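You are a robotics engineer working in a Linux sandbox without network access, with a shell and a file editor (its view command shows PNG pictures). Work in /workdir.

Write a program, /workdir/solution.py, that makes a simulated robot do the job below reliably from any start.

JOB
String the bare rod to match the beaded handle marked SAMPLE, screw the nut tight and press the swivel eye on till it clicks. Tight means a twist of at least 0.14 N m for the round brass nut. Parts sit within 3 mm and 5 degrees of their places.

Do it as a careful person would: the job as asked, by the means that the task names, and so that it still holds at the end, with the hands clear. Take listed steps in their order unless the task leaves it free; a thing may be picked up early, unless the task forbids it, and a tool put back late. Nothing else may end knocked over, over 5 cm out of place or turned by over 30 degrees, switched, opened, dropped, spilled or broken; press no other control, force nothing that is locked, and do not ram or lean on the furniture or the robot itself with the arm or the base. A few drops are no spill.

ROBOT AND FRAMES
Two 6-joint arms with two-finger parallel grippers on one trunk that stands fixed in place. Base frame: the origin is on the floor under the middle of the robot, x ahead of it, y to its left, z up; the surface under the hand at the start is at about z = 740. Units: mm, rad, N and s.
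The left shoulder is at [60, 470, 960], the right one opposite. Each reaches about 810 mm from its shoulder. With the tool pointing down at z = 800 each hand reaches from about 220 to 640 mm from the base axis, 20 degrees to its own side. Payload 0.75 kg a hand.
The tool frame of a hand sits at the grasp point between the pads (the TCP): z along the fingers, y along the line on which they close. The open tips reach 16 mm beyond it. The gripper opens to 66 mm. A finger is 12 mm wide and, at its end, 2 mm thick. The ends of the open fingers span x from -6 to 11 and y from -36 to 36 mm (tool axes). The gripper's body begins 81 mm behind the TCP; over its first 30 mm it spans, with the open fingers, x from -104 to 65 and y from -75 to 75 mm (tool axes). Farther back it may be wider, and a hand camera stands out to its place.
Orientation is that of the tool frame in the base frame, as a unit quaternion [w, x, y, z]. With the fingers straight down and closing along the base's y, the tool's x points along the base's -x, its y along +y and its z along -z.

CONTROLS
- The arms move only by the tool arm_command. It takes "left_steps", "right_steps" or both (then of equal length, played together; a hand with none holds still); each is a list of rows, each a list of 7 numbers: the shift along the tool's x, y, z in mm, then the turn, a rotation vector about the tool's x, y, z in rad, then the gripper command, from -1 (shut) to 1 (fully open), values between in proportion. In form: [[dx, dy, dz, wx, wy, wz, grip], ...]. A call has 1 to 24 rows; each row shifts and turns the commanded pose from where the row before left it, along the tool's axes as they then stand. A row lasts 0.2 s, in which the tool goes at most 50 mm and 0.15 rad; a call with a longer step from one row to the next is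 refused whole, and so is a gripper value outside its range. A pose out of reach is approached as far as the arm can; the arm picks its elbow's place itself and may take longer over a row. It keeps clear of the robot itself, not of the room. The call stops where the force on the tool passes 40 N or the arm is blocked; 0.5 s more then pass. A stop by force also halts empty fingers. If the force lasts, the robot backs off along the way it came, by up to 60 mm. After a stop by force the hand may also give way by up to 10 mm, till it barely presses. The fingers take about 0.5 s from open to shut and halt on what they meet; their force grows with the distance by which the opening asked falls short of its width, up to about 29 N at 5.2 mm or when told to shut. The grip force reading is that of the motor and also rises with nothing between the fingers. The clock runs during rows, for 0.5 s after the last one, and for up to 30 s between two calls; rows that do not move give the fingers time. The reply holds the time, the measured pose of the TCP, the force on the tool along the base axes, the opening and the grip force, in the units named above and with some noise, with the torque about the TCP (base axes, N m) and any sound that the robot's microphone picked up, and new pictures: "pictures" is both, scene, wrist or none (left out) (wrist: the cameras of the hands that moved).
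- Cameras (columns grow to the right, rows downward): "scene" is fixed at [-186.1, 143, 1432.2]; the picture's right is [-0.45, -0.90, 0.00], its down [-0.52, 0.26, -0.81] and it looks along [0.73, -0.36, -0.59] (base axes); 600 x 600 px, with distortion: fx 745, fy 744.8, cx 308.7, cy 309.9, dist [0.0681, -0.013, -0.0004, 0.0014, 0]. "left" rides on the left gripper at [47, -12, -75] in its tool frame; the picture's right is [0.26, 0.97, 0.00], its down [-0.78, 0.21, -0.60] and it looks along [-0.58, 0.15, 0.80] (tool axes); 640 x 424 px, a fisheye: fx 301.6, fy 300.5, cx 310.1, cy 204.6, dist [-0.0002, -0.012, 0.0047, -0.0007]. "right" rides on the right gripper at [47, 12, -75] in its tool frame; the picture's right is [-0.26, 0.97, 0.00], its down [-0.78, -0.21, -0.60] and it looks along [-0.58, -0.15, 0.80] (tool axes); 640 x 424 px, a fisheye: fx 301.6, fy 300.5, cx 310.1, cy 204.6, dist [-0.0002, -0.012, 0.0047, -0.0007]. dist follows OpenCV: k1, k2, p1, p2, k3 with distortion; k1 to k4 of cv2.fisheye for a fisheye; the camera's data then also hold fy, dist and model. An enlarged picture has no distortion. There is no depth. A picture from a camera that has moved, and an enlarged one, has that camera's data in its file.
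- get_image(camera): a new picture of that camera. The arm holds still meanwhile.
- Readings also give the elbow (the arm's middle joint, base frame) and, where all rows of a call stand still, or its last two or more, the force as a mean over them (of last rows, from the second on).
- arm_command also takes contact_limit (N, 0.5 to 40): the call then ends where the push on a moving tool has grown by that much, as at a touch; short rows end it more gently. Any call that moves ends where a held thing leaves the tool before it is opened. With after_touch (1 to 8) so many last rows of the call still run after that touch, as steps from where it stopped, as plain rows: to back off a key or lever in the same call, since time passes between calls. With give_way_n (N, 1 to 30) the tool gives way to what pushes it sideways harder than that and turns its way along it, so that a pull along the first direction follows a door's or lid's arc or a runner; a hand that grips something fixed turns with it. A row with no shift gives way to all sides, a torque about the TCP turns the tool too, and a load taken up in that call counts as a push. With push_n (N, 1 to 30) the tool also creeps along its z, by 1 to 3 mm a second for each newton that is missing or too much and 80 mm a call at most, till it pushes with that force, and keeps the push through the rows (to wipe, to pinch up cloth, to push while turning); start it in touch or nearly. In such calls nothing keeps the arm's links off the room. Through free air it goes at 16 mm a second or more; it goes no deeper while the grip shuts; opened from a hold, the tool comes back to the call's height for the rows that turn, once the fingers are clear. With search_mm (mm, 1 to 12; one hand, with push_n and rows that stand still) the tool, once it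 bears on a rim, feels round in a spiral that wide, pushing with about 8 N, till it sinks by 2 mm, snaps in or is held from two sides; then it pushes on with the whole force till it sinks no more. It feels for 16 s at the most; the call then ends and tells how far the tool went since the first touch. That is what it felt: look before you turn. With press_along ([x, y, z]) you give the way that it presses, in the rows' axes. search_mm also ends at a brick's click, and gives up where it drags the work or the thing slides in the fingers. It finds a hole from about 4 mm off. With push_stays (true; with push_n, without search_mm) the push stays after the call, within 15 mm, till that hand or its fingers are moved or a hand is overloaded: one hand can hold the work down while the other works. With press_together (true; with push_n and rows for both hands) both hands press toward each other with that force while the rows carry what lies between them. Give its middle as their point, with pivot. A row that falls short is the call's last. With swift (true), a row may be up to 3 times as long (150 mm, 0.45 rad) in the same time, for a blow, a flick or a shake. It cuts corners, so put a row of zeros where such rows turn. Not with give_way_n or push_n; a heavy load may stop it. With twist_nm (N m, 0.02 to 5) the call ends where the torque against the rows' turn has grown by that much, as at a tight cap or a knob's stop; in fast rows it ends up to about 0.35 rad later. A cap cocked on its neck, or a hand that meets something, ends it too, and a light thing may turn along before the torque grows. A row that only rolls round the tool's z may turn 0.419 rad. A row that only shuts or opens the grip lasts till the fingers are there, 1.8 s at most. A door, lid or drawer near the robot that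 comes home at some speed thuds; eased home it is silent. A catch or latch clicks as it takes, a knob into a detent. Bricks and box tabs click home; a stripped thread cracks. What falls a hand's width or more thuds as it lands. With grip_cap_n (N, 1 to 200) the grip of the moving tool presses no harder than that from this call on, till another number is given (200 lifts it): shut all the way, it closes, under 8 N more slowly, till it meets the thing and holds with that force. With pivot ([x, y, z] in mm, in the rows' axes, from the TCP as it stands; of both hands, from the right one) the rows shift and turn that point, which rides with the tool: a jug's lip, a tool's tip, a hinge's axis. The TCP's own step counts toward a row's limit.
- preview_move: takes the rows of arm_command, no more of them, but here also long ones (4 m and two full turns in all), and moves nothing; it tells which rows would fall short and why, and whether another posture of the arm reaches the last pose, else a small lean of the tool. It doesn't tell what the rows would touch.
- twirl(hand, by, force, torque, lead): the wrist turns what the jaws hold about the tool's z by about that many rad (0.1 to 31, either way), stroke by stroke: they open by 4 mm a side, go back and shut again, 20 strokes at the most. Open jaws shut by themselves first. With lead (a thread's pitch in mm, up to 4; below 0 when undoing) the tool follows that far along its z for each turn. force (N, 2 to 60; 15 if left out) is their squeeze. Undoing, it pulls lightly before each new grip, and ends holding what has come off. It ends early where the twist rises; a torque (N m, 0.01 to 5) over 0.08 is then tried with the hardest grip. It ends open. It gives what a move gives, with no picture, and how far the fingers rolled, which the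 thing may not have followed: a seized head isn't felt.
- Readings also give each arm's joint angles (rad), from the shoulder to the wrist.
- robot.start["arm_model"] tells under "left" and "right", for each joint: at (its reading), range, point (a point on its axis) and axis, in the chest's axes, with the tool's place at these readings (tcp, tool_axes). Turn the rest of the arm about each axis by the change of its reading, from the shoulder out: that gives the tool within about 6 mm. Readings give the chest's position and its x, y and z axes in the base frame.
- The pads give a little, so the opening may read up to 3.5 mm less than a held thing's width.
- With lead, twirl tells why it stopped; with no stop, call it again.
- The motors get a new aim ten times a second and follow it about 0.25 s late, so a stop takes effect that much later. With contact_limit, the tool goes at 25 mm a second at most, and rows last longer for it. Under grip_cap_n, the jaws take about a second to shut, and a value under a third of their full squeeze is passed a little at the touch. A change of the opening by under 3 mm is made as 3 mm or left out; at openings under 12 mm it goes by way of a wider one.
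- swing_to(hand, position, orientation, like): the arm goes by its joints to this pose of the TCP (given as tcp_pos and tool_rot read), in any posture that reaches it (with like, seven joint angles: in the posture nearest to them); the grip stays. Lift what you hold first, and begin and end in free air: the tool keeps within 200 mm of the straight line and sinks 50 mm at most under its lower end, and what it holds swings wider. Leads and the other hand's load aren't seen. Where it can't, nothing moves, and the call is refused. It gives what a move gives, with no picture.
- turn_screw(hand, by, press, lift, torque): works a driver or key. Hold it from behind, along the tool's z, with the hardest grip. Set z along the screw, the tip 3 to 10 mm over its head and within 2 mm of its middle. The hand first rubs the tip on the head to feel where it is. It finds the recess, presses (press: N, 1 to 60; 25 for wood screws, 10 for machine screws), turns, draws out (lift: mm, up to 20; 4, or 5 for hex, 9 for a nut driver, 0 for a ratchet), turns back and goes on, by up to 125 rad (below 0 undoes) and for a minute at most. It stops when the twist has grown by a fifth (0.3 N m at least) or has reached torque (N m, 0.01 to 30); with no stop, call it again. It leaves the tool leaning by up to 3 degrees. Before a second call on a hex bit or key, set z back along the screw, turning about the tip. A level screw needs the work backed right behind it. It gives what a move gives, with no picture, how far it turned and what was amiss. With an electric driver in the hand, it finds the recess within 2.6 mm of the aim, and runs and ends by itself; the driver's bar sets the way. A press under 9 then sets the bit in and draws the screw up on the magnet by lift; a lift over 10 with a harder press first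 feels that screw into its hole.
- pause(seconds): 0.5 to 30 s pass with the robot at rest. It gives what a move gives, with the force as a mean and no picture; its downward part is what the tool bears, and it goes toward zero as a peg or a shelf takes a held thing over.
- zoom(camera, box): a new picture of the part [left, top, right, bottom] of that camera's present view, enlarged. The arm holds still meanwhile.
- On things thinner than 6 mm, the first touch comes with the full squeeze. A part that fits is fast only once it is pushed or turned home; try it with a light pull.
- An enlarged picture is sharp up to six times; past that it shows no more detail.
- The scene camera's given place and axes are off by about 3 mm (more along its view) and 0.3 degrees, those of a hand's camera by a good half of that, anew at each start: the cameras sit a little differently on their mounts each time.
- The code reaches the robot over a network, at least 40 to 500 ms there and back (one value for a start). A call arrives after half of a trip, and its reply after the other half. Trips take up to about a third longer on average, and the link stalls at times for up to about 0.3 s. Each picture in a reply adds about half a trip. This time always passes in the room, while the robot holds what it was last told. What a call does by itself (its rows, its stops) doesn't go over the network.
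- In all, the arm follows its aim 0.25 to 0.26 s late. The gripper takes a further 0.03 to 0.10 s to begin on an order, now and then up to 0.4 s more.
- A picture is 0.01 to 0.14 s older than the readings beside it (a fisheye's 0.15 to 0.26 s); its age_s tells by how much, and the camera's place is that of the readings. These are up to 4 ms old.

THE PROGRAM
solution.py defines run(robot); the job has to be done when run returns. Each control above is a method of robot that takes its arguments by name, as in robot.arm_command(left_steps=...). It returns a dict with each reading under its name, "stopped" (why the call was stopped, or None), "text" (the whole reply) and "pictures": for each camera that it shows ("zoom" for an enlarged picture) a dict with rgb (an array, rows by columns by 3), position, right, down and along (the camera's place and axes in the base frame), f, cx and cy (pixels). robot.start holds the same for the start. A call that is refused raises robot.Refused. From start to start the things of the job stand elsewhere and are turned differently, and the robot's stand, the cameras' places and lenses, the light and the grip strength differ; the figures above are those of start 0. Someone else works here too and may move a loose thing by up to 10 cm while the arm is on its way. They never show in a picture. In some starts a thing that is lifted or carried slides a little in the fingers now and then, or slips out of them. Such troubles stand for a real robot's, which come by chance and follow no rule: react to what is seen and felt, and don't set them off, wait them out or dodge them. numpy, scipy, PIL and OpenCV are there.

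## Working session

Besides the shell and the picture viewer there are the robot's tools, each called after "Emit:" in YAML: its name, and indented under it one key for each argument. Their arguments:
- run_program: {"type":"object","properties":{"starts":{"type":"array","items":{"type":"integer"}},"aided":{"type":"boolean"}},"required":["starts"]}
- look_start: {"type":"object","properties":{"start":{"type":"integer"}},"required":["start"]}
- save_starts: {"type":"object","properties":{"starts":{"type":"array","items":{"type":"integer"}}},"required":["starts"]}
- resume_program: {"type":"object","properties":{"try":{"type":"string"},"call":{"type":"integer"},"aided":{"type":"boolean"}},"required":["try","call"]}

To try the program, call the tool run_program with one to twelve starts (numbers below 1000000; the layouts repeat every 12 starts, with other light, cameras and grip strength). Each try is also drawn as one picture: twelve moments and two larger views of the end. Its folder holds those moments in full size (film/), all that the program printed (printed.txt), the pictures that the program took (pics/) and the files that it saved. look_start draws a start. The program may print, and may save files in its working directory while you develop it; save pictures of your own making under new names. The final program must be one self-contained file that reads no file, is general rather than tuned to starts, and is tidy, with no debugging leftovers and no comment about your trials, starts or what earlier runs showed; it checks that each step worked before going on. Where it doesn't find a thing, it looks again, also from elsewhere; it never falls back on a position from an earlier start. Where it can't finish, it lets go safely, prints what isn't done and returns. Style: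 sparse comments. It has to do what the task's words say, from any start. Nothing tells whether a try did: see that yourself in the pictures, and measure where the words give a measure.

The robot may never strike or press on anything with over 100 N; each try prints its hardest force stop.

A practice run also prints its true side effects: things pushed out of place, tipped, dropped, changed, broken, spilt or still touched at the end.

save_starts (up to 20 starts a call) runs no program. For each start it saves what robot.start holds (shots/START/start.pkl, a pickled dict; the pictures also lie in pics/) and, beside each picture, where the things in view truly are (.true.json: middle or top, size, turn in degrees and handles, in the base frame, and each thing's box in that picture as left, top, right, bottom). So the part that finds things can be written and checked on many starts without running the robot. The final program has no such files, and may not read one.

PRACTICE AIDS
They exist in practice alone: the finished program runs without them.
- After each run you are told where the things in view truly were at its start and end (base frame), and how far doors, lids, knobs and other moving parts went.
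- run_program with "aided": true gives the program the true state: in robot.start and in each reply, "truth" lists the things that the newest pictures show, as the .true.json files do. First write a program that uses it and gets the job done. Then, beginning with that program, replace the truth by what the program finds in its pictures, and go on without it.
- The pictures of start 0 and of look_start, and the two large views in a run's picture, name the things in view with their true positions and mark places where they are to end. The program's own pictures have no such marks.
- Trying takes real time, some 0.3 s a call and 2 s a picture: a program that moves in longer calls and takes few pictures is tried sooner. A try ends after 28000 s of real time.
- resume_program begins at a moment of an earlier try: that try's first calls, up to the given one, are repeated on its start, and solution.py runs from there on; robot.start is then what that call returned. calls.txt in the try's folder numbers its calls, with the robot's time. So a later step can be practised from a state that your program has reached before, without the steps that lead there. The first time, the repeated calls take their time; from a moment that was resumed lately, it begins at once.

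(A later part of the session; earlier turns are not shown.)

```bash
cd /workdir && cat src/e_arm.py src/f_room.py
```

```text
# ---------------------------------------------------------------- arms

class Setback(Exception):
    """A step failed in a way that is worth another attempt."""


class Mark:
    """A fixed point that a hand camera has seen, with what was known of it beforehand."""

    def __init__(self, point, doubt):
        self.prior, self.doubt = np.array(point, float), np.ones(3) * doubt
        self.p = self.prior.copy()


def between(a, b, share):
    return Pose(a.p + share * (b.p - a.p), a.R @ turn(share * turn_of(a.R.T @ b.R)))


def zoom(robot, camera, view, point, radius):
    """An enlarged picture of the ball about a point."""
    rim = view.project(point + circle(radius, 0, 12)[0] @ swing(UP, point - view.pose.p).T)
    half = float(np.clip(np.ptp(rim, axis=0).max() / 2, 45, view.size.min() / 2 - 1))
    middle = np.clip((rim.min(0) + rim.max(0)) / 2, half, view.size - half)
    box = [int(v) for v in (*(middle - half), *(middle + half))]
    return View(robot.zoom(camera=camera, box=box)["pictures"]["zoom"])


class Arm(Linkage):
    """An arm with its true geometry as learnt from its camera; `motors` is the geometry of readings and commands."""

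    def __init__(self, robot, name):
        build = robot.start["arm_model"][name], np.array(robot.start["chest position"])
        super().__init__(*build)
        self.motors = Linkage(*build)
        self.robot, self.name = robot, name
        self.offset = np.zeros(6)
        self.sightings, self.plumbs, self.heard = [], [], []
        # Friction: how far (rad) the aim has to lead each joint when it moves backward and forward.
        self.drag = np.array([[-1, -30, -10, -3, -6, -3], [3, -2, -2, 3, 3, 3]]) * 1e-3
        self.forward = np.zeros(6, int)
        self.read(robot.start)
        self.aim, self.aim_known = self.reading, False
        self.jaws = 66.0
        self.load = None
        self.lens = robot.start["pictures"][name]
        self.told_mount = self.mount = self.told.inverse() @ View(self.lens).pose
        self.mount_score = 0.0
        self.find_camera(View(self.lens, self.mount))

    def read(self, reply):
        w, x, y, z = reply[self.name + "_tool_rot"]
        self.told = Pose(reply[self.name + "_tcp_pos"], Rotation.from_quat([x, y, z, w]).as_matrix())
        q = np.array(reply[self.name + "_joint angles"])[self.index] * self.sign + self.zero
        pose, weight = self.motors.pose(q), np.repeat([0.01, 1.0], 3)
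        J = self.motors.jacobian(q, pose.p) * weight[:, None]
        miss = np.concatenate([self.told.p - pose.p, turn_of(self.told.R @ pose.R.T)]) * weight
        self.reading = q + np.linalg.solve(J.T @ J + np.eye(6), J.T @ miss)
        self.force, self.moment = np.array(reply[self.name + "_wrist_force"]), np.array(reply[self.name + "_moment"])
        self.opening = reply[self.name + "_opening"]
        self.heard += [line for line in reply.get("text", "").splitlines() if line.startswith("heard")]
        return reply

    @property
    def q(self):
        return self.reading + self.offset

    @property
    def tool(self):
        return self.pose(self.q)

    def boxes(self, q, opening):
        """Middles, axes and half sizes of the boxes around the arm."""
        table = body_boxes(opening, np.sign(self.mount.p[Y]))
        origins, axes = self.links(q)
        link, low, high = table[:, 0].astype(int), table[:, 1::2], table[:, 2::2]
        axes = np.stack(axes, -3)[..., link, :, :]
        return np.stack(origins, -2)[..., link, :] + (axes @ ((low + high) / 2)[..., None])[..., 0], axes, (high - low) / 2

    def gaps(self, postures, opening, balls):
        """For each posture and box, the distance to the nearest ball (x, y, z, radius) and the height of its lowest corner."""
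        middles, axes, halves = self.boxes(np.array(postures), opening)
        lowest = middles[..., Z] - (abs(axes[..., Z, :]) * halves).sum(-1)
        gaps = np.full(lowest.shape, 60.0)
        for k in range(len(postures)):
            near = balls[balls[:, Z] + balls[:, 3] > lowest[k].min() - 40]
            if len(near):
                outside = np.maximum(abs((near[:, :3] - middles[k][:, None]) @ axes[k]) - halves[:, None], 0)
                gaps[k] = (np.sqrt((outside ** 2).sum(-1)) - near[:, 3]).min(1)
        return gaps, lowest

    # -- moving

    def lead(self, q):
        return self.drag[self.forward, range(6)] * self.load_share(q)

    def load_share(self, q):
        return np.array([1, max(self.distance(self.pose(q).p), 250) / 500, 1, 1, 1, 1])

    def send(self, aims, **options):
        """Leads the motors' aim through these postures, a row or more for each."""
        poses, ends = [self.motors.pose(self.aim)], [self.aim]
        for aim in aims:
            step = poses[-1].inverse() @ self.motors.pose(aim)
            count = int(max(norm(step.p) / 45, norm(turn_of(step.R)) / 0.135)) + 1
            ends += list(np.linspace(ends[-1], aim, count + 1)[1:])
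            poses += [self.motors.pose(q) for q in ends[-count:]]
        steps = [a.inverse() @ b for a, b in zip(poses, poses[1:])]
        rows = [[float(v) for v in (*s.p, *turn_of(s.R), self.jaws / 33 - 1)] for s in steps]
        for first in range(0, len(rows), 24):
            reply = self.read(self.robot.arm_command(**{self.name + "_steps": rows[first:first + 24]}, **options))
            self.aim = ends[min(first + 24, len(rows))]
            if reply["stopped"] or "out of reach" in reply["text"]:
                self.aim, self.aim_known = self.reading, False
                raise Setback(f"the {self.name} arm was stopped: {reply['stopped'] or 'out of reach'}")

    def take_aim(self):
        """Rows are relative, so after a stop the aim is set anew, where the arm stands."""
        if not self.aim_known:
            self.aim = self.reading + self.drag.mean(0) * self.load_share(self.q)
            pose, like = self.motors.pose(self.aim), np.zeros(7)
            like[self.index] = (self.aim - self.zero) * self.sign
            x, y, z, w = Rotation.from_matrix(pose.R).as_quat().tolist()
            self.read(self.robot.swing_to(hand=self.name, position=pose.p.tolist(), orientation=[w, x, y, z], like=like.tolist()))
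            self.aim_known = True

    def follow(self, postures, rest=1, learn=0.5, **options):
        aims, last = [], self.q
        for q in postures:
            moves = abs(q - last) > 0.002
            self.forward, last = np.where(moves, q > last, self.forward), np.where(moves, q, last)
            aims.append(q - self.offset + self.lead(q))
        self.send(aims + aims[-1:] * rest, **options)
        self.drag[self.forward, range(6)] += learn * np.clip(postures[-1] - self.q, -0.012, 0.012) / self.load_share(self.q)

    def line(self, pose, pace=10.0, **options):
        """Moves the tool straight, by `pace` mm a row."""
        start = self.tool
        count = int(max(norm(pose.p - start.p), 150 * norm(turn_of(start.R.T @ pose.R))) / pace) + 1
        postures = [self.joints(between(start, pose, (i + 1) / count)) for i in range(count)]
        if min(map(self.ease, postures)) < -0.04:
            raise Setback(f"the {self.name} arm can't go there")
        self.follow(postures, **options)

    def settle(self, pose, point=(4, 0, 12), across=0.6, along=1.0, pace=5.0, tries=5):
        """Moves until a point of the tool is where this pose puts it, within tolerances in plan and in height."""
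        for _ in range(tries):
            self.line(pose, pace)
            miss = self.tool(point) - pose(point)
            dbg('   settle', miss)
            if norm(miss[:2]) < across and abs(miss[Z]) < along:
                break
        return miss

    def set_jaws(self, opening):
        if opening != self.jaws:
            self.jaws = opening
            self.send([self.aim])

    def roll(self, to, pace=0.4, **options):
        """Rolls the wrist alone; returns why it was stopped, if it was."""
        by = to - self.aim[5]
        count = int(abs(by) / pace) + 1
        rows = [[0, 0, 0, 0, 0, float(by / count), self.jaws / 33 - 1]] * count
        stopped = self.read(self.robot.arm_command(**{self.name + "_steps": rows}, **options))["stopped"]
        self.aim, self.aim_known = (self.reading, False) if stopped else (np.r_[self.aim[:5], to], self.aim_known)
        return stopped

    # -- seeing

    @property
    def camera(self):
        return View(self.lens, self.tool @ self.mount)

    def look(self, point, radius):
        camera = self.camera
        view = zoom(self.robot, self.name, camera, point, radius)
        view.pose = camera.pose @ Pose(np.zeros(3), (self.told @ self.told_mount).R.T @ view.pose.R)
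        for side in (1, -1):
            view.paint(view.hidden, self.tool((FINGER + [0, self.opening / 2, 0]) * [1, side, 1]))
        return view

    def find_camera(self, view):
        """Learns where the camera sits from the fingertips in a view whose pose is given in the tool's frame."""
        edges = finger_edges(self.opening)
        seen = fit(view, edges, Pose(np.zeros(3)), (6, 5, 4, 3, 2, 1.5, 1, 0.7, 0.5), turn_slack=0.002)
        score = support(view, edges, seen)
        dbg('camera', self.name, view.pose.p - seen.p - self.told_mount.p, score)
        if score > max(self.mount_score - 0.1, 0.5):
            self.mount, self.mount_score = Pose(view.pose.p - seen.p, self.mount.R), score

    def sight(self, mark, point, depth_doubt):
        """Notes that the camera now sees a mark at this point."""
        local = self.tool.inverse()(point)
        along = unit(local - self.mount.p)
        across = 0.4 + norm(local - self.mount.p) / 300
        weight = (np.eye(3) - np.outer(along, along)) / across + np.outer(along, along) / np.hypot(across, depth_doubt)
        self.sightings = self.sightings[-70:] + [(mark, self.reading, local, weight)]

    def plumb(self, direction, doubt):
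        """Notes that something upright now seems to stand in this direction."""
        self.plumbs = self.plumbs[-50:] + [(self.reading, self.tool.R.T @ direction, doubt)]

    def calibrate(self):
        """Fits the joints' offsets and the shoulder's place to all notes; returns how that moves what was just seen."""
        before = self.tool
        marks = list(dict.fromkeys(sighting[0] for sighting in self.sightings))
        firm = np.concatenate([[0.02, 0.015, 0.015, 0.05, 0.05, 0.05, 6, 6, 6]] + [m.doubt for m in marks]) ** -2.0
        for _ in range(6):
            gone = np.concatenate([self.offset, self.shoulder - self.motors.shoulder] + [m.p - m.prior for m in marks])
            held = firm / np.maximum(1, gone ** 2 * firm / 9)
            H, g = np.diag(held), held * gone
            terms = []
            for mark, reading, local, weight in self.sightings:
                tool, first = self.pose(reading + self.offset), 9 + 3 * marks.index(mark)
                J = np.hstack([self.jacobian(reading + self.offset, tool(local))[:3], np.eye(3), -np.eye(3)])
                terms.append(([*range(9), *range(first, first + 3)], weight @ tool.R.T @ J, weight @ tool.R.T @ (tool(local) - mark.p)))
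            for reading, local, doubt in self.plumbs:
                seen = self.pose(reading + self.offset).R @ local
                J = np.cross(self.jacobian(reading + self.offset, self.shoulder)[3:].T, seen).T
                terms.append((list(range(6)), J[:2] / doubt, seen[:2] / doubt))
            for index, J, miss in terms:
                trust = 1 / (1 + miss @ miss / 9) ** 0.75
                H[np.ix_(index, index)] += trust * J.T @ J
                g[index] += trust * J.T @ miss
            step = -np.linalg.solve(H, g)
            self.offset, self.shoulder = self.offset + step[:6], self.shoulder + step[6:9]
            for mark, shift in zip(marks, step[9:].reshape(-1, 3)):
                mark.p = mark.p + shift
            if abs(step[:6]).max() < 1e-3:
                break
        return self.tool @ before.inverse()


# ---------------------------------------------------------------- the room and the ways through it

def balls(points, radius):
    points = np.reshape(points, (-1, 3))
    return np.column_stack([points, np.full(len(points), radius)])


DECK_EDGE = np.array([180.0, 0.0, 833.0])
DECK = np.vstack([balls([DECK_EDGE + (-0.8 * r, y, -0.8 * r - down) for y in np.arange(-600, 601, 1.2 * r)], r) for r, down in ((10, 0), (30, 25))])


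def stand_balls(foot):
    slabs = [(PLATE, PLATE[Z]), (BLOCK, BLOCK[Z]), (BLOCK, 30)]
    return balls([foot + (x, y, z - 3) for (a, b, _), z in slabs for x in np.linspace(2.5 - a, a - 2.5, int(a / 2.5))
                  for y in np.linspace(2.5 - b, b - 2.5, int(b / 2.5)) if min(a - abs(x), b - abs(y)) < (20 if z == PLATE[Z] else 3)], 3.3)


def post_balls(place, top, radius, bottom=BENCH + 40):
    return balls([(*place[:2], z) for z in np.arange(top - radius / 2, bottom, -radius * 0.7)], radius)


class Grasp:
    """A way to take a part: the tool's axes, its place relative to the part's middle, and the opening to come with."""

    def __init__(self, R, offset, opening, cost):
        self.R, self.offset, self.opening, self.cost = R, offset, opening, cost

    def over(self, part, height=0.0):
        return Pose(part.pose.p + self.offset + height * UP, self.R)


def grips(part):
    """Tool axes and offsets that put the pads flat on a part's round wall, clear of what it rests on."""
    axis = UP if part.flat else part.axis
    on_end = axis[Z] > 0.5
    normal = axis if on_end else UP
    depth = min(7.0, (-part.shape.foot if on_end else part.shape.radius - 1.5) - 1.4)
    level = heading(0) if part.flat else unit(np.cross(axis, UP))
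    for around in np.arange(24) * np.pi / 12:
        y = turn(axis * around) @ level
        if abs(y[Z]) < 0.55:
            for lean in np.arange(-9, 10) / 10:
                z = turn(y * lean) @ unit(y * y[Z] - UP)
                R = np.column_stack([np.cross(y, z), y, z])
                slant = -R[:, X] @ normal
                anchor = 4 + 3 * np.clip(slant / 0.4, -1, 1)
                spare = (4.75 - abs(anchor - 4)) * abs(slant)
                yield R, -(depth - spare) * unit(normal - y * (y @ normal)) - R @ [anchor, 0, 16]


def shortfall(value, wanted):
    return float(max(0.0, 1 - value / wanted) ** 2)


def plan_grasp(arm, part, solid, maybe, bias, slack=0.0, near=None):
    """The best way to take a part among solid balls, shunning the `maybe` balls; bias(R) adds a cost of its own."""
    ways = []
    for R, offset in grips(part):
        postures = [arm.joints(Pose(part.pose.p + offset + height * UP, R)) for height in (0, 20, 45, 80)]
        ease = min(map(arm.ease, postures))
        if ease > 0 and min(q[2] for q in postures) > 0.2:
            q = postures[0]
            cost = bias(R) + 1.5 * angle(R[:, Z], -UP) ** 2 + 2 * shortfall(ease, 0.45) + 0.06 * q[5] ** 2 + 0.05 * q[3] ** 2
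            ways.append((cost + (0 if near is None else 0.3 * abs(q - near)[[3, 5]].sum()), R, offset, postures))
    best, width = None, 2 * part.shape.radius
    hoop = balls(part.pose(part.shape.skin[part.shape.skin[:, Z] > 8]), 0) if part.form == "eye" else np.zeros((0, 4))
    for cost, R, offset, postures in sorted(ways, key=lambda way: way[0]):
        if best and cost > best.cost:
            break
        tool = arm.pose(postures[0])
        cost += 3 * shortfall(arm.gaps(postures[:1], width + 2, hoop)[0].min(), 1.5)
        cost += 2 * shortfall(sight_gap(tool(arm.mount.p) + 45 * UP, part.pose.p, solid), 12)
        for spare in (16, 9):
            gaps, lowest = arm.gaps(postures, width + spare, solid)
            fingers, body = gaps[:, :FINGER_BOXES].min() + slack, gaps[:, FINGER_BOXES:].min()
            if fingers < 0.3 or body < 5 or lowest[:, FINGER_BOXES:].min() < BENCH + 16:
                continue
            total = (cost + 0.04 * (16 - spare) + 3 * shortfall(fingers, 7) + 5 * shortfall(body, 32)
                     + 2 * shortfall(arm.gaps(postures[:1], width + spare, maybe)[0].min(), 5))
            if not best or total < best.cost:
                best = Grasp(R, offset, width + spare, total)
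            if total - cost < 0.25:
                break
    return best


def sight_gap(eye, point, solid):
    """How near the line of sight passes to any ball, leaving out its last stretch."""
    along, length = unit(point - eye), norm(point - eye)
    ahead = np.clip((solid[:, :3] - eye) @ along, 0, length - 25)
    return float((np.linalg.norm(solid[:, :3] - eye - ahead[:, None] * along, axis=1) - solid[:, 3]).min(initial=60))


def plan_view(arm, point, direction, distance, solid):
    """A pose from which the hand camera sees a point, about along this direction and from this far; or None."""
    gaze = unit([-0.26, -0.07 * np.sign(arm.mount.p[Y]), 1])
    ways = []
    for yaw, lean, roll, far in product(np.arange(-4, 5) * 0.35, np.arange(-3, 6) * 0.17, (-0.7, 0, 0.7), (0.8, 1, 1.3, 1.7)):
        R = leaning(arm.azimuth(point) + yaw, lean, roll)
        cost = 6 * angle(R @ gaze, direction) ** 2 + abs(far - 1) + 0.1 * roll ** 2 + 0.1 * yaw ** 2
        ways.append((cost, Pose(point - R @ (far * distance * gaze + arm.mount.p), R)))
    best = (np.inf, None)
    for cost, pose in sorted(ways, key=lambda way: way[0]):
        if cost > best[0]:
            break
        q = arm.joints(pose)
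        if arm.ease(q) > 0.15 and headroom(arm, q[None], solid)[0] > 30:
            others = solid[np.linalg.norm(solid[:, :2] - point[:2], axis=1) > 10]
            cost += 2 * shortfall(sight_gap(pose(arm.mount.p), point, others), 25)
            best = min(best, (cost, pose), key=lambda way: way[0])
    return best[1]


def subdivide(arm, corners, pace):
    postures = [corners[0]]
    for a, b in zip(corners, corners[1:]):
        origins, axes = arm.links(np.linspace(a, b, 5))
        length = max(np.linalg.norm(np.diff(path, axis=0), axis=1).sum() for path in (*origins[:2], 250 * axes[0][..., X], 250 * axes[0][..., Y]))
        postures += list(np.linspace(a, b, int(length / pace) + 2)[1:])
    return np.array(postures)


def headroom(arm, postures, solid):
    """For each posture, how far the arm and its load are from everything."""
    gaps, lowest = arm.gaps(postures, max(arm.jaws, arm.opening), solid)
    room = np.minimum(gaps, lowest - BENCH - 8).min(1)
    if arm.load:
        origins, axes = arm.links(postures)
        middle = origins[0] + axes[0] @ arm.load.pose.p
        nearest = (np.linalg.norm(middle[:, None] - solid[:, :3], axis=-1) - solid[:, 3]).min(1)
        room = np.minimum(room, np.minimum(nearest, middle[:, Z] - BENCH - 8) - arm.load.shape.extent)
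    return room


def plan_way(arm, goal, solid):
    """Postures at the corners of a way from where the arm is to a goal posture."""
    start = arm.q
    ends = headroom(arm, np.array([start, goal]), solid)

    def cost(vias):
        if min(map(arm.ease, vias), default=0) < min(0.0, arm.ease(start), arm.ease(goal)):
            return np.inf, 0.0
        postures = subdivide(arm, [start, *vias, goal], 20)
        steps = np.arange(len(postures))
        wanted = np.minimum(35, np.minimum(ends[0] + 2 * steps, ends[1] + 2 * steps[::-1]))
        room = headroom(arm, postures, solid)
        return len(postures) + (np.maximum(wanted - room, 0) ** 2).sum() / 8, (room - np.minimum(wanted - 4, wanted * 0.55)).min()

    def detours(q):
        raised = q + np.array([0, -1, 0, 0, 1, 0]) * max(0.1, (BENCH + 330 - arm.pose(q).p[Z]) / 480)
        tucked = [arm.joints(Pose([*(arm.shoulder + 290 * heading(q[0]))[:2], z], leaning(q[0], 0, q[5] / 2)))
                  for z in (max(arm.pose(q).p[Z], BENCH + 110), BENCH + 330)]
        above = arm.joints(Pose([*arm.pose(q).p[:2], BENCH + 330], arm.pose(q).R))
        return [via for via in (q, np.clip(raised, *arm.limits), np.r_[q[0], raised[1], q[2:]], above, *tucked) if via is not None]

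    best, vias = cost([]), []
    if best[0] > len(subdivide(arm, [start, goal], 20)) + 2:
        pairs = [(len(subdivide(arm, [start, *pair, goal], 20)), pair) for pair in product(detours(start), detours(goal))]
        for length, pair in sorted(pairs, key=lambda entry: entry[0]):
            if length < best[0] and (tried := cost(pair))[0] < best[0]:
                best, vias = tried, pair
        vias = np.array(vias) if len(vias) else np.linspace(start, goal, 4)[1:3]
        chance = np.random.default_rng(0)
        for attempt in range(200):
            if attempt > 12 and best[1] > 0:
                break
            other = vias + chance.normal(0, 0.15, vias.shape) * chance.integers(0, 2, vias.shape)
            if (tried := cost(other))[0] < best[0]:
                best, vias = tried, other
    if best[1] < 0:
        raise Setback(f"no clear way for the {arm.name} arm")
    return [start, *vias, goal]


def travel(arm, pose, solid):
    """Takes the tool to a pose round whatever is in the way, the slower the nearer it comes to things."""
    goal = arm.joints(pose)
    if arm.ease(goal) < -0.04:
        raise Setback(f"the {arm.name} arm can't go there")
    arm.take_aim()
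    if abs(goal - arm.q).max() < 0.025:
        return
    postures = subdivide(arm, plan_way(arm, goal, solid), 8)
    pace = np.interp(np.arange(len(postures)), np.arange(0, len(postures), 3), np.clip(headroom(arm, postures[::3], solid) - 8, 9, 32))
    clock = np.cumsum(8 / np.minimum(pace, 10 + 4 * np.arange(len(postures))[::-1]))
    ticks = np.linspace(clock[0], clock[-1], int(clock[-1] - clock[0]) + 2)[1:]
    arm.follow(list(np.column_stack([np.interp(ticks, clock, joint) for joint in postures.T])))
```

```bash
cd /workdir && cat src/g_job.py
```

```text
# ---------------------------------------------------------------- the bench as far as it is known

class Stuck(Exception):
    """The job can't be finished."""


class Bench:
    """Knows where things are, and looks for them."""

    def __init__(self, robot):
        self.robot = robot
        self.arms = [Arm(robot, "right"), Arm(robot, "left")]
        self.main, self.helper = self.arms
        self.parts, self.stands = [], []
        self.rod = self.sample = self.tip = self.last_seen = None
        self.stack, self.top = BENCH + COLLAR, ROD_END
        self.cells = np.array([(x, y, BENCH) for x in range(200, 800, 8) for y in range(-760, 761, 8)], float)
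        self.seen, self.bare = np.zeros((2, len(self.cells)), bool)

    def other(self, arm):
        return self.helper if arm is self.main else self.main

    def solid(self, arm, but=None, rod=True):
        """Balls around all that the arm has to keep clear of."""
        (tool, wrist, _, elbow), _ = self.other(arm).links(self.other(arm).q)
        found = [DECK, balls(np.linspace(elbow, wrist, 6), 55), balls(np.linspace(wrist, tool, 4)[:3], 105)]
        for part in self.parts:
            if part is not but and part.score > SURE:
                found.append(balls(part.skin[::3], 1.5))
            elif part is not but and part.colour == "brass":
                found.append(balls([*part.pose.p[:2], BENCH + 24], 20))
        if self.tip is not None:
            found += [stand_balls(self.rod), stand_balls(self.sample), post_balls(self.sample, self.tip[Z] + 32, 15),
                      post_balls(self.rod, self.stack, 15)] + [post_balls(self.tip, self.tip[Z], 5, self.stack)] * rod
        return np.vstack(found)

    def go(self, arm, pose, but=None):
        travel(arm, pose, self.solid(arm, but))

    def park(self, arm):
        azimuth = np.copysign(0.45, arm.shoulder[Y])
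        pose = Pose(arm.shoulder + 265 * heading(azimuth) + 125 * UP, leaning(azimuth, 0))
        if norm(arm.tool.p - pose.p) > 40:
            self.go(arm, pose)

    def face(self, arm, point, direction, distance, radius):
        """Takes a hand's camera to where it sees a point; returns the view, or None if it can't."""
        solid = self.solid(arm)
        if self.tip is None:
            distance = max(distance, 1.25 * (BENCH + 400 - point[Z]))
        pose = plan_view(arm, point, direction, distance, solid)
        if pose is not None:
            self.park(self.other(arm))
            arm.jaws = arm.jaws if arm.load else 66.0
            self.go(arm, pose)
            return arm.look(point, radius)

    def note(self, view, depth_slack):
        """Takes in what a view shows of the bench; returns the parts in it."""
        if self.tip is None:
            self.stands += stands_in(view)
        else:
            for foot, top in ((self.sample, self.tip[Z] + 32), (self.rod, self.stack + 3)):
                view.paint(view.hidden, foot + (CORNERS + UP) * BLOCK * [1.05, 1.05, 0.5])
                view.paint(view.hidden, foot + np.vstack([circle(18, z, 12)[0] for z in (BLOCK[Z], top - BENCH)]))
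        pixels = view.project(self.cells + 4 * UP)
        shown = view.shows(pixels, 12) & ((self.cells - view.pose.p) @ view.pose.z > 0)
        self.seen |= shown
        self.bare[shown] = sample(view.mask("bench"), pixels / 2)[shown]
        found, known = parts_in(view, depth_slack), list(self.parts)
        for part in found:
            same = [old for old in known if norm(old.pose.p - part.pose.p) < (32 if old.colour == part.colour else 15)]
            old = min(same, key=lambda old: norm(old.pose.p - part.pose.p), default=None)
            if not old:
                self.parts.append(part)
            elif part.score > min(old.score, 0.6):
                known.remove(old)
                old.colour, old.form, old.pose, old.score = part.colour, part.form, part.pose, part.score
            if part.score > SURE:
                self.parts = [p for p in self.parts if p.score > SURE or norm(p.pose.p - part.skin.mean(0)) > 26]
        dbg('  note', REC.n, *[f"{p} {p.pose.p.round()} {p.score:.2f};" for p in found if p.score > .3])
        return found

    def scan(self):
        """Goes over the bench with the scene camera."""
        for arm in self.arms:
            self.park(arm)
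        camera = View(self.robot.start["pictures"]["scene"])
        for x, y in product((310, 490, 670), range(-630, 631, 180)):
            point = np.array([x, y, BENCH])
            if camera.shows(camera.project(point), -25 * camera.scale(point)) and (self.tip is None or abs(y - self.tip[Y]) < 520):
                view = zoom(self.robot, "scene", camera, point, 145)
                for side in range(-600, 600, 200):
                    view.paint(view.hidden, DECK_EDGE + (CORNERS - [1, -1, 1]) * [40, 100, 40] + [0, side, 0])
                for arm in self.arms:
                    for middle, axes, half in zip(*arm.boxes(arm.q, arm.opening)):
                        view.paint(view.hidden, middle + CORNERS * (half + 12) @ axes.T)
                self.note(view, 3)

    def look_down(self, point, distance=380.0):
        for arm in sorted(self.arms, key=lambda arm: arm.distance(point) - 120 * (arm is self.main)):
            view = self.face(arm, np.array([*point[:2], BENCH]), -UP, distance, 0.4 * distance)
            if view:
                return self.note(view, 8)

    def search(self, found):
        """Looks, first where it is likeliest and then everywhere, until found() holds."""
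        def looks():
            if self.last_seen is not None:
                yield self.look_down(self.last_seen)
                self.seen[:] = False
                yield self.scan()
            middle = self.cells.mean(0) if self.rod is None else self.rod
            near = np.exp(-np.linalg.norm(self.cells - (middle if self.last_seen is None else self.last_seen), axis=1) / 150)
            left = abs(self.cells[:, Y] - middle[Y]) < 520
            while left.sum() > 100:
                worth = near * left * np.where(self.seen, 0.05, 1.0)
                spots = self.cells[left][::7]
                spot = max(spots, key=lambda spot: worth @ (np.linalg.norm(self.cells - spot, axis=1) < 100))
                left &= np.linalg.norm(self.cells - spot, axis=1) > 110
                yield self.look_down(spot)

        return found() or any(found() for _ in looks())

    def two_stands(self):
        best = sorted((stand for stand in self.stands if stand[0] > 0.3), key=lambda stand: -stand[0])
        pair = best[:1] + [stand for stand in best if norm(stand[1] - best[0][1]) > 80][:1]
        return len(pair) == 2 and sorted(pair, key=lambda stand: stand[2])

    def read_handle(self, foot, side=0.0):
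        """The colours on a handle, seen from the front or from one side, or None if they are not clear."""
        toward = heading(self.main.azimuth(foot) + side) - 0.8 * UP
        view = self.face(self.main, foot + 130 * UP, toward, 380, 140)
        if view:
            seen, score = locate(view, STAND, Pose(foot), 40, 12)
            seen = fit(view, STAND, seen, (3, 2, 2, *CLOSE), 10, 0.08)
            view.pose = Pose(foot) @ seen.inverse() @ view.pose
            colours, share = read_beads(view, foot)
            dbg('  handle', REC.n, score, seen.p - foot, turn_of(seen.R), share, colours)
            return colours if share > 0.6 and colours else None

    def find_tip(self, view, spread):
        arm = self.main
        seen, score = locate(view, self.top, Pose(self.tip), spread, 3 + spread)
        dbg('  tip', REC.n, score, seen.p, seen.p - self.tip, seen.z)
        if score < 0.45:
            raise Setback("the rod's tip is not seen")
        arm.sight(self.tip_mark, seen.p, norm(seen.p - view.pose.p) / (20 * self.top.radius))
        moved = arm.calibrate()
        eye, ray = moved(view.pose.p), moved.R @ unit(seen.p - view.pose.p)
        self.tip = eye + ray * ((self.tip_mark.p - eye) @ ray)
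        dbg('   calib', arm.offset * 100, arm.shoulder - arm.motors.shoulder, self.tip_mark.p, self.tip)

    def sight_stand(self, arm, mark, side):
        """Calibrates an arm on a stand, which is square to the bench."""
        view = self.face(arm, mark.p + 30 * UP, 0.55 * heading(arm.azimuth(mark.p) + side) - UP, 400, 125)
        if view:
            seen, _ = locate(view, STAND, Pose(mark.p), 55 if len(arm.sightings) < 2 else 25, 12)
            seen = fit(view, STAND, seen, (4, 3, 2, 2, *CLOSE), 12, 0.08)
            score = support(view, STAND, seen)
            dbg('  stand', REC.n, score, seen.p - mark.p, turn_of(seen.R))
            if score > 0.45:
                arm.sight(mark, seen.p, 5.0)
                arm.plumb(seen.z, 0.015)
                arm.calibrate()
                dbg('   calib', arm.offset * 100, arm.shoulder - arm.motors.shoulder, mark.p)

    def refine_camera(self, arm):
        view = arm.look(arm.tool.p, 45)
        view.hidden[:], view.pose = 0, arm.tool.inverse() @ view.pose
        arm.find_camera(view)

    def survey(self):
        """Finds the stands and the loose parts; returns the colours on the sample."""
        for arm in self.arms:
            arm.take_aim()
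            arm.line(arm.tool.shifted(max(0, BENCH + 330 - arm.tool.p[Z]) * UP - 60 * heading(arm.q[0])), 20, rest=0)
        self.scan()
        for arm in self.arms:
            self.refine_camera(arm)
        dbg('stands', self.stands)
        if not self.search(self.two_stands):
            raise Stuck("the rod and the sample were not found")
        self.rod, self.sample = (foot for _, foot, _ in self.two_stands())
        self.main, self.helper = sorted(self.arms, key=lambda arm: arm.distance(self.rod))
        self.tip = self.rod + 240 * UP
        eye = View(self.robot.start["pictures"]["scene"]).pose.p
        posts = np.vstack([post_balls(self.sample, self.tip[Z] + 30, 17), post_balls(self.rod, self.stack, 17, BENCH + 10)])
        self.parts = [part for part in self.parts if sight_gap(eye, part.pose.p, posts) > 0]
        self.seen &= np.array([sight_gap(eye, cell, posts) > 12 for cell in self.cells])
        marks = [Mark(foot, [4, 4, 1]) for foot in (self.rod, self.sample)]
        for mark, side in ((marks[0], 0.0), (marks[1], 0.0)):
            self.sight_stand(self.main, mark, side)
        self.rod, self.sample = (mark.p for mark in marks)
        colours = next(filter(None, (self.read_handle(self.sample, side) for side in (0, 0.6, -0.6))), None)
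        if not colours:
            raise Stuck("the sample could not be read")
        self.tip = self.rod + (COLLAR + 43 + sum(round(SHAPES[FORMS[colour][0]].height) for colour in colours)) * UP
        self.tip_mark = Mark(self.tip, [2, 2, 6])
        for side in (0.9, -0.9):
            view = self.face(self.main, self.tip, 0.7 * heading(self.main.azimuth(self.tip) + side) - UP, 170, 45)
            self.find_tip(view, 15)
        return colours
```

```bash
cd /workdir && cat src/h_work.py dev/rec.py
```

```text
# ---------------------------------------------------------------- the work

class Job(Bench):

    # -- picking up and putting down

    def choose(self, colour, form, up):
        def cost(part):
            return (self.main.distance(part.pose.p) / 500 + len(part.failed) - 4 * min(part.score, 0.7)
                    - 3 * up * part.pose.z[Z] * (form == "cup"))
        return min((p for p in self.parts if (p.colour, p.form) == (colour, form) and p.score > SURE), key=cost, default=None)

    def inspect(self, arm, part, radius, wide=False):
        """Looks at a part with a hand camera and updates its pose; returns balls on the raised ground about it."""
        view, name, was = arm.look(part.skin.mean(0), radius), str(part), part.pose.p
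        seen, part.score = refit(view, part, 10), 0.0
        if wide or seen.score < 0.6:
            for other in self.note(view, 12):
                if str(other) == name and norm(other.pose.p - was) < 32 and other.score > seen.score:
                    seen = other
        dbg('  inspect', REC.n, part, seen.score, seen.pose.p, seen.pose.p - was, np.degrees(angle(seen.pose.z, UP)))
        if seen.score < max(SURE, part.score):
            self.parts = [p for p in self.parts if p.score > 0]
            self.last_seen = was
            raise Setback(f"the {name} is not where it was")
        raised = raised_ground(view, seen)
        if not part.mark or part.mark[0] is not arm or norm(seen.pose.p - was) > 10:
            part.mark = arm, Mark(seen.pose.p, 20)
            if seen.flat and raised is not None:
                part.mark[1].prior[Z], part.mark[1].doubt[Z] = BENCH - seen.shape.foot, 0.7
        if seen.score > 0.65:
            arm.sight(part.mark[1], seen.pose.p, norm(seen.pose.p - view.pose.p) / 150)
            if seen.flat:
                arm.plumb(seen.axis, 0.02)
        moved = arm.calibrate()
        part.colour, part.form, part.pose, part.score = seen.colour, seen.form, moved @ seen.pose, seen.score
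        self.parts += [part] * (part not in self.parts)
        dbg('   calib', arm.offset * 100, arm.shoulder - arm.motors.shoulder, part.pose.p, 'raised', None if raised is None else len(raised))
        return balls([] if raised is None else moved(raised), 1.5)

    def grasp_for(self, arm, part, up, ground=balls([], 0), slack=6.0, near=None):
        down = -up * part.pose.z if up else -part.axis
        weight = {"nut": 20.0, "eye": 0.25}.get(part.form, 1.0)

        def bias(R):
            again = sum(hand is arm and abs(R[:, Y] @ tried[:, Y]) > 0.9 for hand, tried in part.failed)
            return weight * min(angle(R[:, Z], down) ** 2, 1.5 * angle(R[:, Z], down)) + 0.7 * again

        grasp = plan_grasp(arm, part, self.solid(arm, part), ground, bias, slack, near)
        dbg('  grasp', arm.name, *([grasp.cost, grasp.opening, arm.joints(grasp.over(part)), 'lean', angle(grasp.R[:, Z], -UP)] if grasp else []))
        return grasp

    def take(self, arm, part, up, grasp):
        """Picks a part up, looking anew as the hand comes nearer."""
        try:
            arm.jaws = 56.0
            for height, radius in ((80, 70), (45, 45)):
                self.go(arm, grasp.over(part, height), part)
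                ground = self.inspect(arm, part, radius, wide=height > 50)
                if part.form == "cup" and up * part.pose.z[Z] < -0.5 and self.choose(part.colour, part.form, up) is not part:
                    raise Setback("that is the other cup")
                better = self.grasp_for(arm, part, up, ground, 1.0, arm.q)
                if not better:
                    raise Setback(f"there is no room to take the {part}")
                grasp = better
            self.go(arm, grasp.over(part, 45), part)
            arm.jaws = grasp.opening
            arm.line(grasp.over(part, part.skin[:, Z].max() - part.pose.p[Z] + 14), 7)
            was = part.pose
            self.inspect(arm, part, 30)
            if norm(was.p - part.pose.p) > 7 or abs(was.z @ part.pose.z) < 0.97:
                raise Setback(f"the {part} has moved")
            arm.settle(grasp.over(part, 9), across=1.5, along=3, tries=2)
            arm.line(grasp.over(part, 3.5), 4, rest=0)
            arm.settle(grasp.over(part), across=1.5, along=1.0, pace=3, tries=4)
        except Setback:
            part.failed.append((arm, grasp.R))
            raise
        hold = arm.tool.inverse() @ part.pose
        arm.set_jaws(0.0)
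        dbg('  closed', REC.n, arm.opening, hold.p)
        self.parts.remove(part)
        arm.load = Part(part.colour, part.form, Pose(hold.p * [1, 0, 1], hold.R), part.score)
        arm.load.up = up or np.copysign(1, part.pose.z[Z])
        arm.line(grasp.over(part, 45), 9)
        self.check_load(arm)

    def check_load(self, arm, view=None):
        """Finds how the load sits between the fingers; returns how far it has moved there."""
        load, tool = arm.load, arm.tool
        if arm.opening < 4:
            raise Setback(f"the {load} is not in the hand")
        view = view or arm.look(tool(load.skin.mean(0)), load.shape.extent + 8)
        seen = refit(view, Part(load.colour, load.form, tool @ load.pose, 0), 4)
        if seen.score < 0.7:
            for tilt, x, z in ((0, 4, 0), (0, -4, 0), (0, 0, 5), (0.4, 0, 0), (-0.4, 0, 0), (0.8, 0, 0), (-0.8, 0, 0)):
                pose = tool @ load.pose.turned(about(Y, tilt)).shifted([x, 0, z])
                seen = max(seen, refit(view, Part(load.colour, load.form, pose, 0), 4), key=lambda part: part.score)
        hold = tool.inverse() @ seen.pose
        dbg('  load', REC.n, seen.score, arm.opening, hold.p, hold.p - load.pose.p, np.degrees(angle(hold.z, load.pose.z)), hold.z)
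        moved = norm(hold.p - load.pose.p) + 15 * angle(hold.z, load.pose.z)
        load.score = seen.score
        if seen.score > 0.35:
            load.pose = hold
        return moved

    def free_spots(self, arm):
        """Bare places on the bench that this arm and the main one reach well, the best first."""
        solid = self.solid(arm)
        taken = np.vstack([self.cells[~self.bare], solid[solid[:, Z] < BENCH + 30, :3]])
        room = cKDTree(taken[:, :2]).query(self.cells[:, :2])[0]
        cost = 6 * np.maximum(0, 1 - room / 65) ** 2 + np.maximum(0, 300 - self.cells[:, X]) ** 2 / 5000
        for hand, easy in ((arm, 590), (self.main, 550)):
            away = np.linalg.norm((self.cells - hand.shoulder)[:, :2], axis=1)
            cost += (np.maximum(0, away - easy) ** 2 + np.maximum(0, 400 - away) ** 2) / 8000
        for foot in (self.rod, self.sample):
            cost += np.maximum(0, 140 - np.linalg.norm(self.cells - foot, axis=1)) ** 2 / 2500
        cost[room < 26] = np.inf
        while np.isfinite(cost.min()):
            spot = self.cells[cost.argmin()]
            cost[np.linalg.norm(self.cells - spot, axis=1) < 50] = np.inf
            yield spot

    def plan_put(self, arm, spot):
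        """The tool's pose that lays the load on a spot, as nearly the right way up as can be; or None."""
        load, solid, best = arm.load, self.solid(arm), (np.inf, None)
        if load.form == "eye":
            lies = [(0, about(X, 1.8)), (0, about(X, -1.8))]
        else:
            lies = [(abs(tilt), about(Y, tilt) @ load.mouth.R.T @ load.pose.R) for tilt in (0, 0.25, -0.25, 1.5, -1.5, 1.7, -1.7, np.pi)]
        for (cost, R), yaw in product(lies, np.arange(24) * np.pi / 12):
            pose = Pose(spot - (load.shape.skin @ R[Z]).min() * UP, about(Z, yaw) @ R) @ load.pose.inverse()
            postures = [arm.joints(pose.shifted(height * UP)) for height in (0, 50)]
            cost = 4 * cost + 2 * shortfall(min(map(arm.ease, postures)), 0.45)
            if min(map(arm.ease, postures)) > 0.02 and cost < best[0]:
                gaps, lowest = arm.gaps(postures, arm.opening + 14, solid)
                cost += 5 * shortfall(gaps.min(), 25) + 0.1 * norm((postures[1] - arm.q)[[3, 5]])
                if gaps.min() > 6 and lowest[:, FINGER_BOXES:].min() > BENCH + 12 and cost < best[0]:
                    best = cost, pose.shifted(max(0, BENCH + 0.5 - lowest.min()) * UP)
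        return best[1]

    def put_down(self, arm):
        pose = next(filter(None, (self.plan_put(arm, spot) for spot in islice(self.free_spots(arm), 6))), None)
        if not pose:
            raise Stuck(f"there is no place to put the {arm.load} down")
        dbg('  put', pose.p, arm.joints(pose))
        self.go(arm, pose.shifted(50 * UP))
        arm.line(pose.shifted(7 * UP), 8, rest=0)
        arm.line(pose.shifted(-1.5 * UP), 2.5, learn=0)
        load, arm.load = arm.load, None
        self.parts.append(Part(load.colour, load.form, arm.tool @ load.pose, 0.9))
        arm.set_jaws(arm.opening + 16)
        arm.line(pose.shifted(50 * UP), 10, rest=0)

    def fetch(self, colour, form, up, plan):
        """Gets a part into the main hand in a hold for which plan() finds a way, and returns that."""
        for _ in range(5):
            if not (self.main.load or self.helper.load):
                if not self.search(lambda: self.choose(colour, form, up)):
                    raise Stuck(f"no {Part(colour, form, None, 0)} was found")
                part = self.choose(colour, form, up)
                dbg('== fetch', part, part.pose.p, part.score, 'call', REC.n, 't', REC.t)
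                self.park(self.helper)
                arm, grasp = self.main, self.grasp_for(self.main, part, up)
                if not grasp or grasp.cost > 3:
                    self.park(self.main)
                    other = self.grasp_for(self.helper, part, up)
                    if other and (not grasp or other.cost + 3 < grasp.cost):
                        arm, grasp = self.helper, other
                if not grasp:
                    self.parts.remove(part)
                    self.last_seen = part.pose.p
                    raise Setback(f"the {part} can't be reached")
                if not arm.sightings:
                    self.sight_stand(arm, Mark(self.rod, 1.5), 0.0)
                self.take(arm, part, up, grasp)
            if self.main.load and self.main.load.score > 0.35 and (way := plan()) is not None:
                return way
            self.put_down(self.main if self.main.load else self.helper)
        raise Setback("no good hold was found")

    # -- at the rod

    def over_rod(self, yaw, height):
        """The tool's pose that has the load's mouth at a height over the rod's tip."""
        return Pose(self.tip + height * UP, about(Z, yaw)) @ self.main.load.mouth.inverse()

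    def peek(self, yaw, height):
        """Like over_rod, but so far aside that the camera sees the tip past the load and the fingers."""
        arm, pose = self.main, self.over_rod(yaw, height)
        fingers = [np.linspace((9, y, 16), (24, y, -45), 20) for y in (-arm.opening / 2, arm.opening / 2)]
        blind = np.vstack([arm.load.skin, *fingers])
        for aside, way in product(range(0, 30, 2), (0, 0.8, -0.8, 1.6, -1.6)):
            tool = pose.shifted(aside * heading(yaw + way))
            if sight_gap(self.tip, tool(arm.mount.p), balls(tool(blind), 0)) > 5.5:
                break
        return tool

    def plan_mount(self, depth):
        """The best yaw of the hand about the rod for taking the load this far down it; or None."""
        arm, solid, best = self.main, self.solid(self.main), (np.inf, None)
        for yaw in arm.azimuth(self.tip) + np.arange(-12, 12) * np.pi / 12:
            poses = [self.peek(yaw, 26), self.peek(yaw, 12), self.over_rod(yaw, 26), self.over_rod(yaw, -depth)]
            postures = [arm.joints(pose) for pose in poses]
            ease = min(map(arm.ease, postures))
            if ease > 0.03:
                gap = arm.gaps(postures, arm.opening, solid)[0][:, FINGER_BOXES + 2:].min()
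                cost = 2 * shortfall(ease, 0.6) + 5 * shortfall(gap, 40) + 0.05 * postures[0][5] ** 2 + 0.05 * postures[0][3] ** 2
                if gap > 8:
                    best = min(best, (cost, yaw))
        return best[1]

    def line_up(self, yaw):
        """Brings the load's mouth just over the rod's tip."""
        arm = self.main
        self.tip_mark = Mark(self.tip_mark.p, [3, 3, 1.5])
        self.go(arm, self.peek(yaw, 26))
        for height, spread in ((None, 6), (12, 0)):
            if height:
                arm.line(self.peek(yaw, height), 6)
            view = arm.look((self.tip + arm.tool(arm.load.pose.p)) / 2, arm.load.shape.extent + 18)
            self.check_load(arm, view)
            for body in arm.load.shape.bodies:
                view.paint(view.hidden, (arm.tool @ arm.load.pose)(body * 1.04))
            self.find_tip(view, spread)
        arm.line(self.over_rod(yaw, 8), 5, rest=0)
        arm.settle(self.over_rod(yaw, 3), arm.load.mouth.p, across=0.8, along=2, pace=3)

    def string(self, colour, form, up):
        arm, shape = self.main, SHAPES[form]
        depth = min(shape.height + 22, self.tip[Z] - self.stack - 4)
        yaw = self.fetch(colour, form, up, lambda: self.plan_mount(depth))
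        self.line_up(yaw)
        mouth = arm.load.mouth.p
        for height in (-2, -7, -14, -depth):
            pose = self.over_rod(yaw, height)
            arm.line(pose, 2.5 if height > -10 else 5, learn=0.2)
            dbg('  down', height, arm.tool(mouth) - pose(mouth), arm.force)
        view = arm.look(arm.tool(arm.load.pose.p) + 10 * UP, 35)
        seen, score = locate(view, ROD_END, Pose(self.tip), 0, 3)
        dbg('  tip through', score, seen.p - self.tip)
        arm.set_jaws(2 * shape.radius + 14)
        out = self.over_rod(yaw, 26)
        arm.load = None
        self.stack += round(shape.height)
        arm.line(out, 10)
        arm.look(np.array([*self.tip[:2], self.stack]), 40)

    def recover(self):
        """Takes stock after a setback and lifts the hands clear."""
        for arm in self.arms:
            if arm.load and arm.opening < 4:
                arm.load, self.last_seen = None, arm.tool.p
            if arm.tool.p[Z] < BENCH + 60:
                arm.line(arm.tool.shifted(45 * UP), 8, learn=0)

    def attempt(self, step, *details):
        for _ in range(8):
            try:
                return step(*details)
            except Setback as trouble:
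                reason = trouble
                dbg('SETBACK', REC.n, trouble)
                self.recover()
        raise Stuck(reason)


def run(robot):
    job = Job(robot)
    colours = job.survey()
    for details in [("brass", "cup", 1), *((colour, FORMS[colour][0], 0) for colour in colours), ("brass", "cup", -1)]:
        job.attempt(job.string, *details)
        save(job)
    job.park(job.main)
    save(job)


import pickle as _pickle, time as _time, traceback as _tb
np.set_printoptions(precision=2, suppress=True, linewidth=200)
_LOG = open('trace.txt', 'w')
def dbg(*a):
    print(*[round(float(v), 2) if isinstance(v, (float, np.floating)) else v for v in a], file=_LOG, flush=True)
class Rec:
    def __init__(s, robot):
        s._r = robot; s.start = robot.start; s.Refused = robot.Refused; s.n = 0; s.truth = robot.start.get('truth')
        s.log = [(0, 'start', {}, s._strip(robot.start))]; s.t = 0
    def _strip(s, r):
        d = {k: v for k, v in r.items() if k != 'pictures'}
        d['pictures'] = {c: {k: v for k, v in p.items() if k != 'rgb'} for c, p in (r.get('pictures') or {}).items()}
        return d
    def __getattr__(s, name):
        def call(**kw):
            s.n += 1
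            try: r = getattr(s._r, name)(**kw)
            except s.Refused as e:
                dbg('  #', s.n, name, 'REFUSED', e); raise
            s.log.append((s.n, name, kw, s._strip(r))); s.t = r.get('t', s.t)
            if r.get('truth'): s.truth = r['truth']
            extra = [l for l in r['text'].split('\n') if not l.startswith(('left_', 'right_', 't:', 'chest', 'stops so far')) and 'times; it has' not in l and l != 'taken' and 'joints allow' not in l]
            if extra: dbg('  #', s.n, name, *extra)
            return r
        return call
def save(job):
    r = job.robot; keep = [(a.robot, a.lens) for a in job.arms]; job.robot = None
    for a in job.arms: a.robot = None; a.lens = dict(a.lens, rgb=np.zeros((1, 1, 3), 'uint8'))
    class P(_pickle.Pickler):
        def persistent_id(s, o): return o.__name__ if isinstance(o, type) and globals().get(o.__name__) is o and o.__module__ == Pose.__module__ else None
    with open(f'job{REC.n}.pkl', 'wb') as f: P(f).dump(job)
    job.robot = r
    for a, k in zip(job.arms, keep): a.robot, a.lens = k
def restore(path, robot):
    class U(_pickle.Unpickler):
        def persistent_load(s, n): return globals()[n]
    job = U(open(path, 'rb')).load(); job.robot = robot
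    for a in job.arms: a.robot = robot; a.lens['rgb'] = np.zeros((424, 640, 3), 'uint8')
    return job
_run = run
def run(robot):
    global REC
    REC = Rec(robot); t = _time.time()
    try: _run(REC)
    except Exception:
        dbg(_tb.format_exc()); raise
    finally:
        dbg('real', _time.time() - t, 'cpu', _time.process_time()); _pickle.dump(REC.log, open('log.pkl', 'wb'))
```

```bash
cd /workdir && for r in 016_start0 020_start0 021_start0 023_start0; do echo "=== $r"; ls runs/$r | head -30 | tr '\n' ' '; echo; f=runs/$r/solution.py; [ -f $f ] && awk '/^def run\(robot\):/{c++} c==2' $f | sed -n '1,/^import pickle/p'; done
```

```text
=== 016_start0
calls.txt film film.png job59.pkl job64.pkl job66.pkl job68.pkl job70.pkl job72.pkl job74.pkl job76.pkl job78.pkl job80.pkl job82.pkl job84.pkl job86.pkl job88.pkl job90.pkl job92.pkl job94.pkl log.pkl pics printed.txt solution.py trace.txt 
def run(robot):
    job = restore('/workdir/runs/013_start0/job41.pkl', robot)
    arm = job.main
    arm.set_jaws(32.0); arm.load = None
    dbg(true_of(robot, 'nut', 'rod'))
    ends = (0, 0, 16)
    for stroke in range(12):
        arm.roll(0.0 if stroke == 0 else -2.7)
        if stroke == 0:
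            view = arm.look(job.tip - 8 * UP, 28)
            for d in (9, 12, 15):
                seen, score = locate(view, SHAPES['nut'], Pose(job.tip - d * UP), 0, 3)
                dbg('  nut', score, seen.p - job.tip)
            arm.roll(-2.7)
        pose = arm.upright(job.tip - 17 * UP, ends, -2.7)
        miss = arm.tool(ends) - pose(ends)
        dbg(' before', miss)
        if norm(miss) > 1.3:
            arm.settle(pose, ends, across=1.0, along=1.0, pace=3)
        arm.jaws = 0.0
        arm.send([arm.aim], grip_cap_n=10)
        dbg(' shut', arm.opening, arm.tool(ends) - pose(ends), arm.moment)
        stopped = arm.roll(2.7, twist_nm=0.08)
        dbg('stroke', stroke, REC.n, REC.t, stopped, arm.q[5], arm.opening, arm.tool(ends) - pose(ends), arm.moment)
        arm.set_jaws(32.0)
        arm.take_aim()
        dbg(true_of(robot, 'nut', 'rod'))
        if stopped and stroke > 4: break
    save(job)
    arm.roll(-1.5)
    arm.settle(arm.upright(job.tip - 17 * UP, ends, -1.5), ends, across=1.0, along=1.0, pace=3)
    arm.jaws = 0.0
    arm.send([arm.aim], grip_cap_n=200)
    for k in range(16):
        arm.roll(arm.aim[5] + 0.1, 0.05)
        dbg('slow', REC.n, arm.aim[5], arm.reading[5], arm.moment, arm.opening, true_of(robot, 'nut', 'rod'))
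        save(job)


import pickle as _pickle, time as _time, traceback as _tb
=== 020_start0
calls.txt film film.png job9.pkl log.pkl pics printed.txt solution.py trace.txt 
def run(robot):
    job = restore('/workdir/runs/018_start0/job36.pkl', robot)
    arm = job.main
    eye = arm.tool @ arm.load.pose; arm.load = None
    arm.line(arm.tool @ Pose([0, 0, -45]), 8)
    job.stack = job.tip[Z] + 32
    ends = np.array([4, 0, 16])
    across = np.arctan2(eye.R[1, 0], eye.R[0, 0])
    roll = (arm.azimuth(job.tip) - across + np.pi / 2) % np.pi - np.pi / 2
    arm.jaws = 40.0
    job.go(arm, arm.upright(job.tip + 50 * UP, ends, roll))
    for h in (None, 22):
        if h: arm.line(arm.upright(eye.p + (h + 6.5) * UP, ends, roll), 6)
        view = arm.look(eye.p + 10 * UP, 35)
        seen, score = locate(view, SHAPES['eye'], eye, 6, 6)
        seen = fit(view, SHAPES['eye'], seen, CLOSE, 6, 0.1)
        dbg('eye', REC.n, score, support(view, SHAPES['eye'], seen), seen.p - job.tip, seen.z, arm.tool.R.T @ seen.R[:, 0])
        eye = seen
    arm.jaws = 22.0
    pose = arm.upright(eye.p + 8.5 * UP, ends, roll)
    arm.settle(pose, ends, across=0.8, along=1.0, pace=4)
    save(job)
    arm.jaws = 0.0
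    arm.send([arm.aim], grip_cap_n=6)
    dbg('shut', REC.n, arm.opening, true_of(robot, 'eye', 'rod'))
    K = 1e3 * np.array([43, 265, 227, 30, 37, 10.4])
    aim = arm.aim; J = arm.jacobian(arm.q, arm.tool(ends))
    for force in range(3, 37, 3):
        arm.send([aim - force * J[Z] / K] * 3)
        dbg('press', REC.n, force, arm.tool(ends) - pose(ends), turn_of(arm.tool.R @ pose.R.T), arm.force, arm.opening, true_of(robot, 'eye', 'rod'))
        if force % 9 == 0: arm.look(eye.p, 30)
        if any('click' in h for h in arm.heard): break
    arm.send(list(np.linspace(arm.aim, aim, 4)))
    arm.set_jaws(30.0)
    arm.line(arm.upright(eye.p + 28.5 * UP, ends, roll), 6)
    arm.look(eye.p, 30)
    dbg(true_of(robot, 'eye', 'rod'))
    arm.line(arm.upright(job.tip + 50 * UP, ends, roll), 8)
    job.park(arm)
    _pickle.dump(KL, open('k.pkl', 'wb'))


import pickle as _pickle, time as _time, traceback as _tb
=== 021_start0
calls.txt film film.png log.pkl pics printed.txt solution.py trace.txt 
def run(robot):
    job = restore('/workdir/runs/020_start0/job9.pkl', robot)
    arm = job.main
    ends = np.array([4, 0, 16])
    arm.jaws = 0.0
    arm.send([arm.aim], grip_cap_n=6)
    K = 1e3 * np.array([43, 265, 227, 30, 37, 10.4])
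    pose = arm.tool
    for force in (0, 8, 14, 20, 26, 31):
        arm.line(pose.shifted(-2 * UP), 3, learn=0)
        aim = arm.aim; J = arm.jacobian(arm.q, arm.tool(ends))
        arm.send([aim - f * J[Z] / K for f in np.linspace(0, force, 8)] + [aim - force * J[Z] / K] * 3)
        dbg('press', REC.n, force, arm.tool(ends) - pose(ends), arm.force, arm.opening, true_of(robot, 'eye', 'rod'))
        arm.send(list(np.linspace(arm.aim, aim, 5)))
        arm.line(pose.shifted(4 * UP), 2, learn=0)
        dbg('  pull', REC.n, arm.tool(ends) - pose(ends), arm.force, arm.opening, true_of(robot, 'eye', 'rod'))
        arm.look(job.tip, 35)


import pickle as _pickle, time as _time, traceback as _tb
=== 023_start0
calls.txt film film.png log.pkl pics printed.txt solution.py trace.txt 
def run(robot):
    job = restore('/workdir/runs/016_start0/job59.pkl', robot)
    arm = job.main
    ends = (3, 0, 16)
    for torque in (0.1, 0.15, 0.2, 0.2, 0.26, 0.32, 0.4, 0.5):
        arm.take_aim()
        arm.roll(-0.3)
        arm.settle(arm.upright(job.tip - 17 * UP, ends, -0.3), ends, across=1.0, along=1.0, pace=3)
        arm.jaws = 0.0
        arm.send([arm.aim], grip_cap_n=200)
        dbg('shut', arm.opening, arm.moment, true_of(robot, 'nut', 'rod'))
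        stopped = arm.roll(0.6, 0.04, twist_nm=torque)
        dbg('  twist', REC.n, torque, bool(stopped), np.degrees(arm.q[5] + 0.3), arm.moment, arm.opening, true_of(robot, 'nut', 'rod'))
        arm.set_jaws(32.0)


import pickle as _pickle, time as _time, traceback as _tb
```

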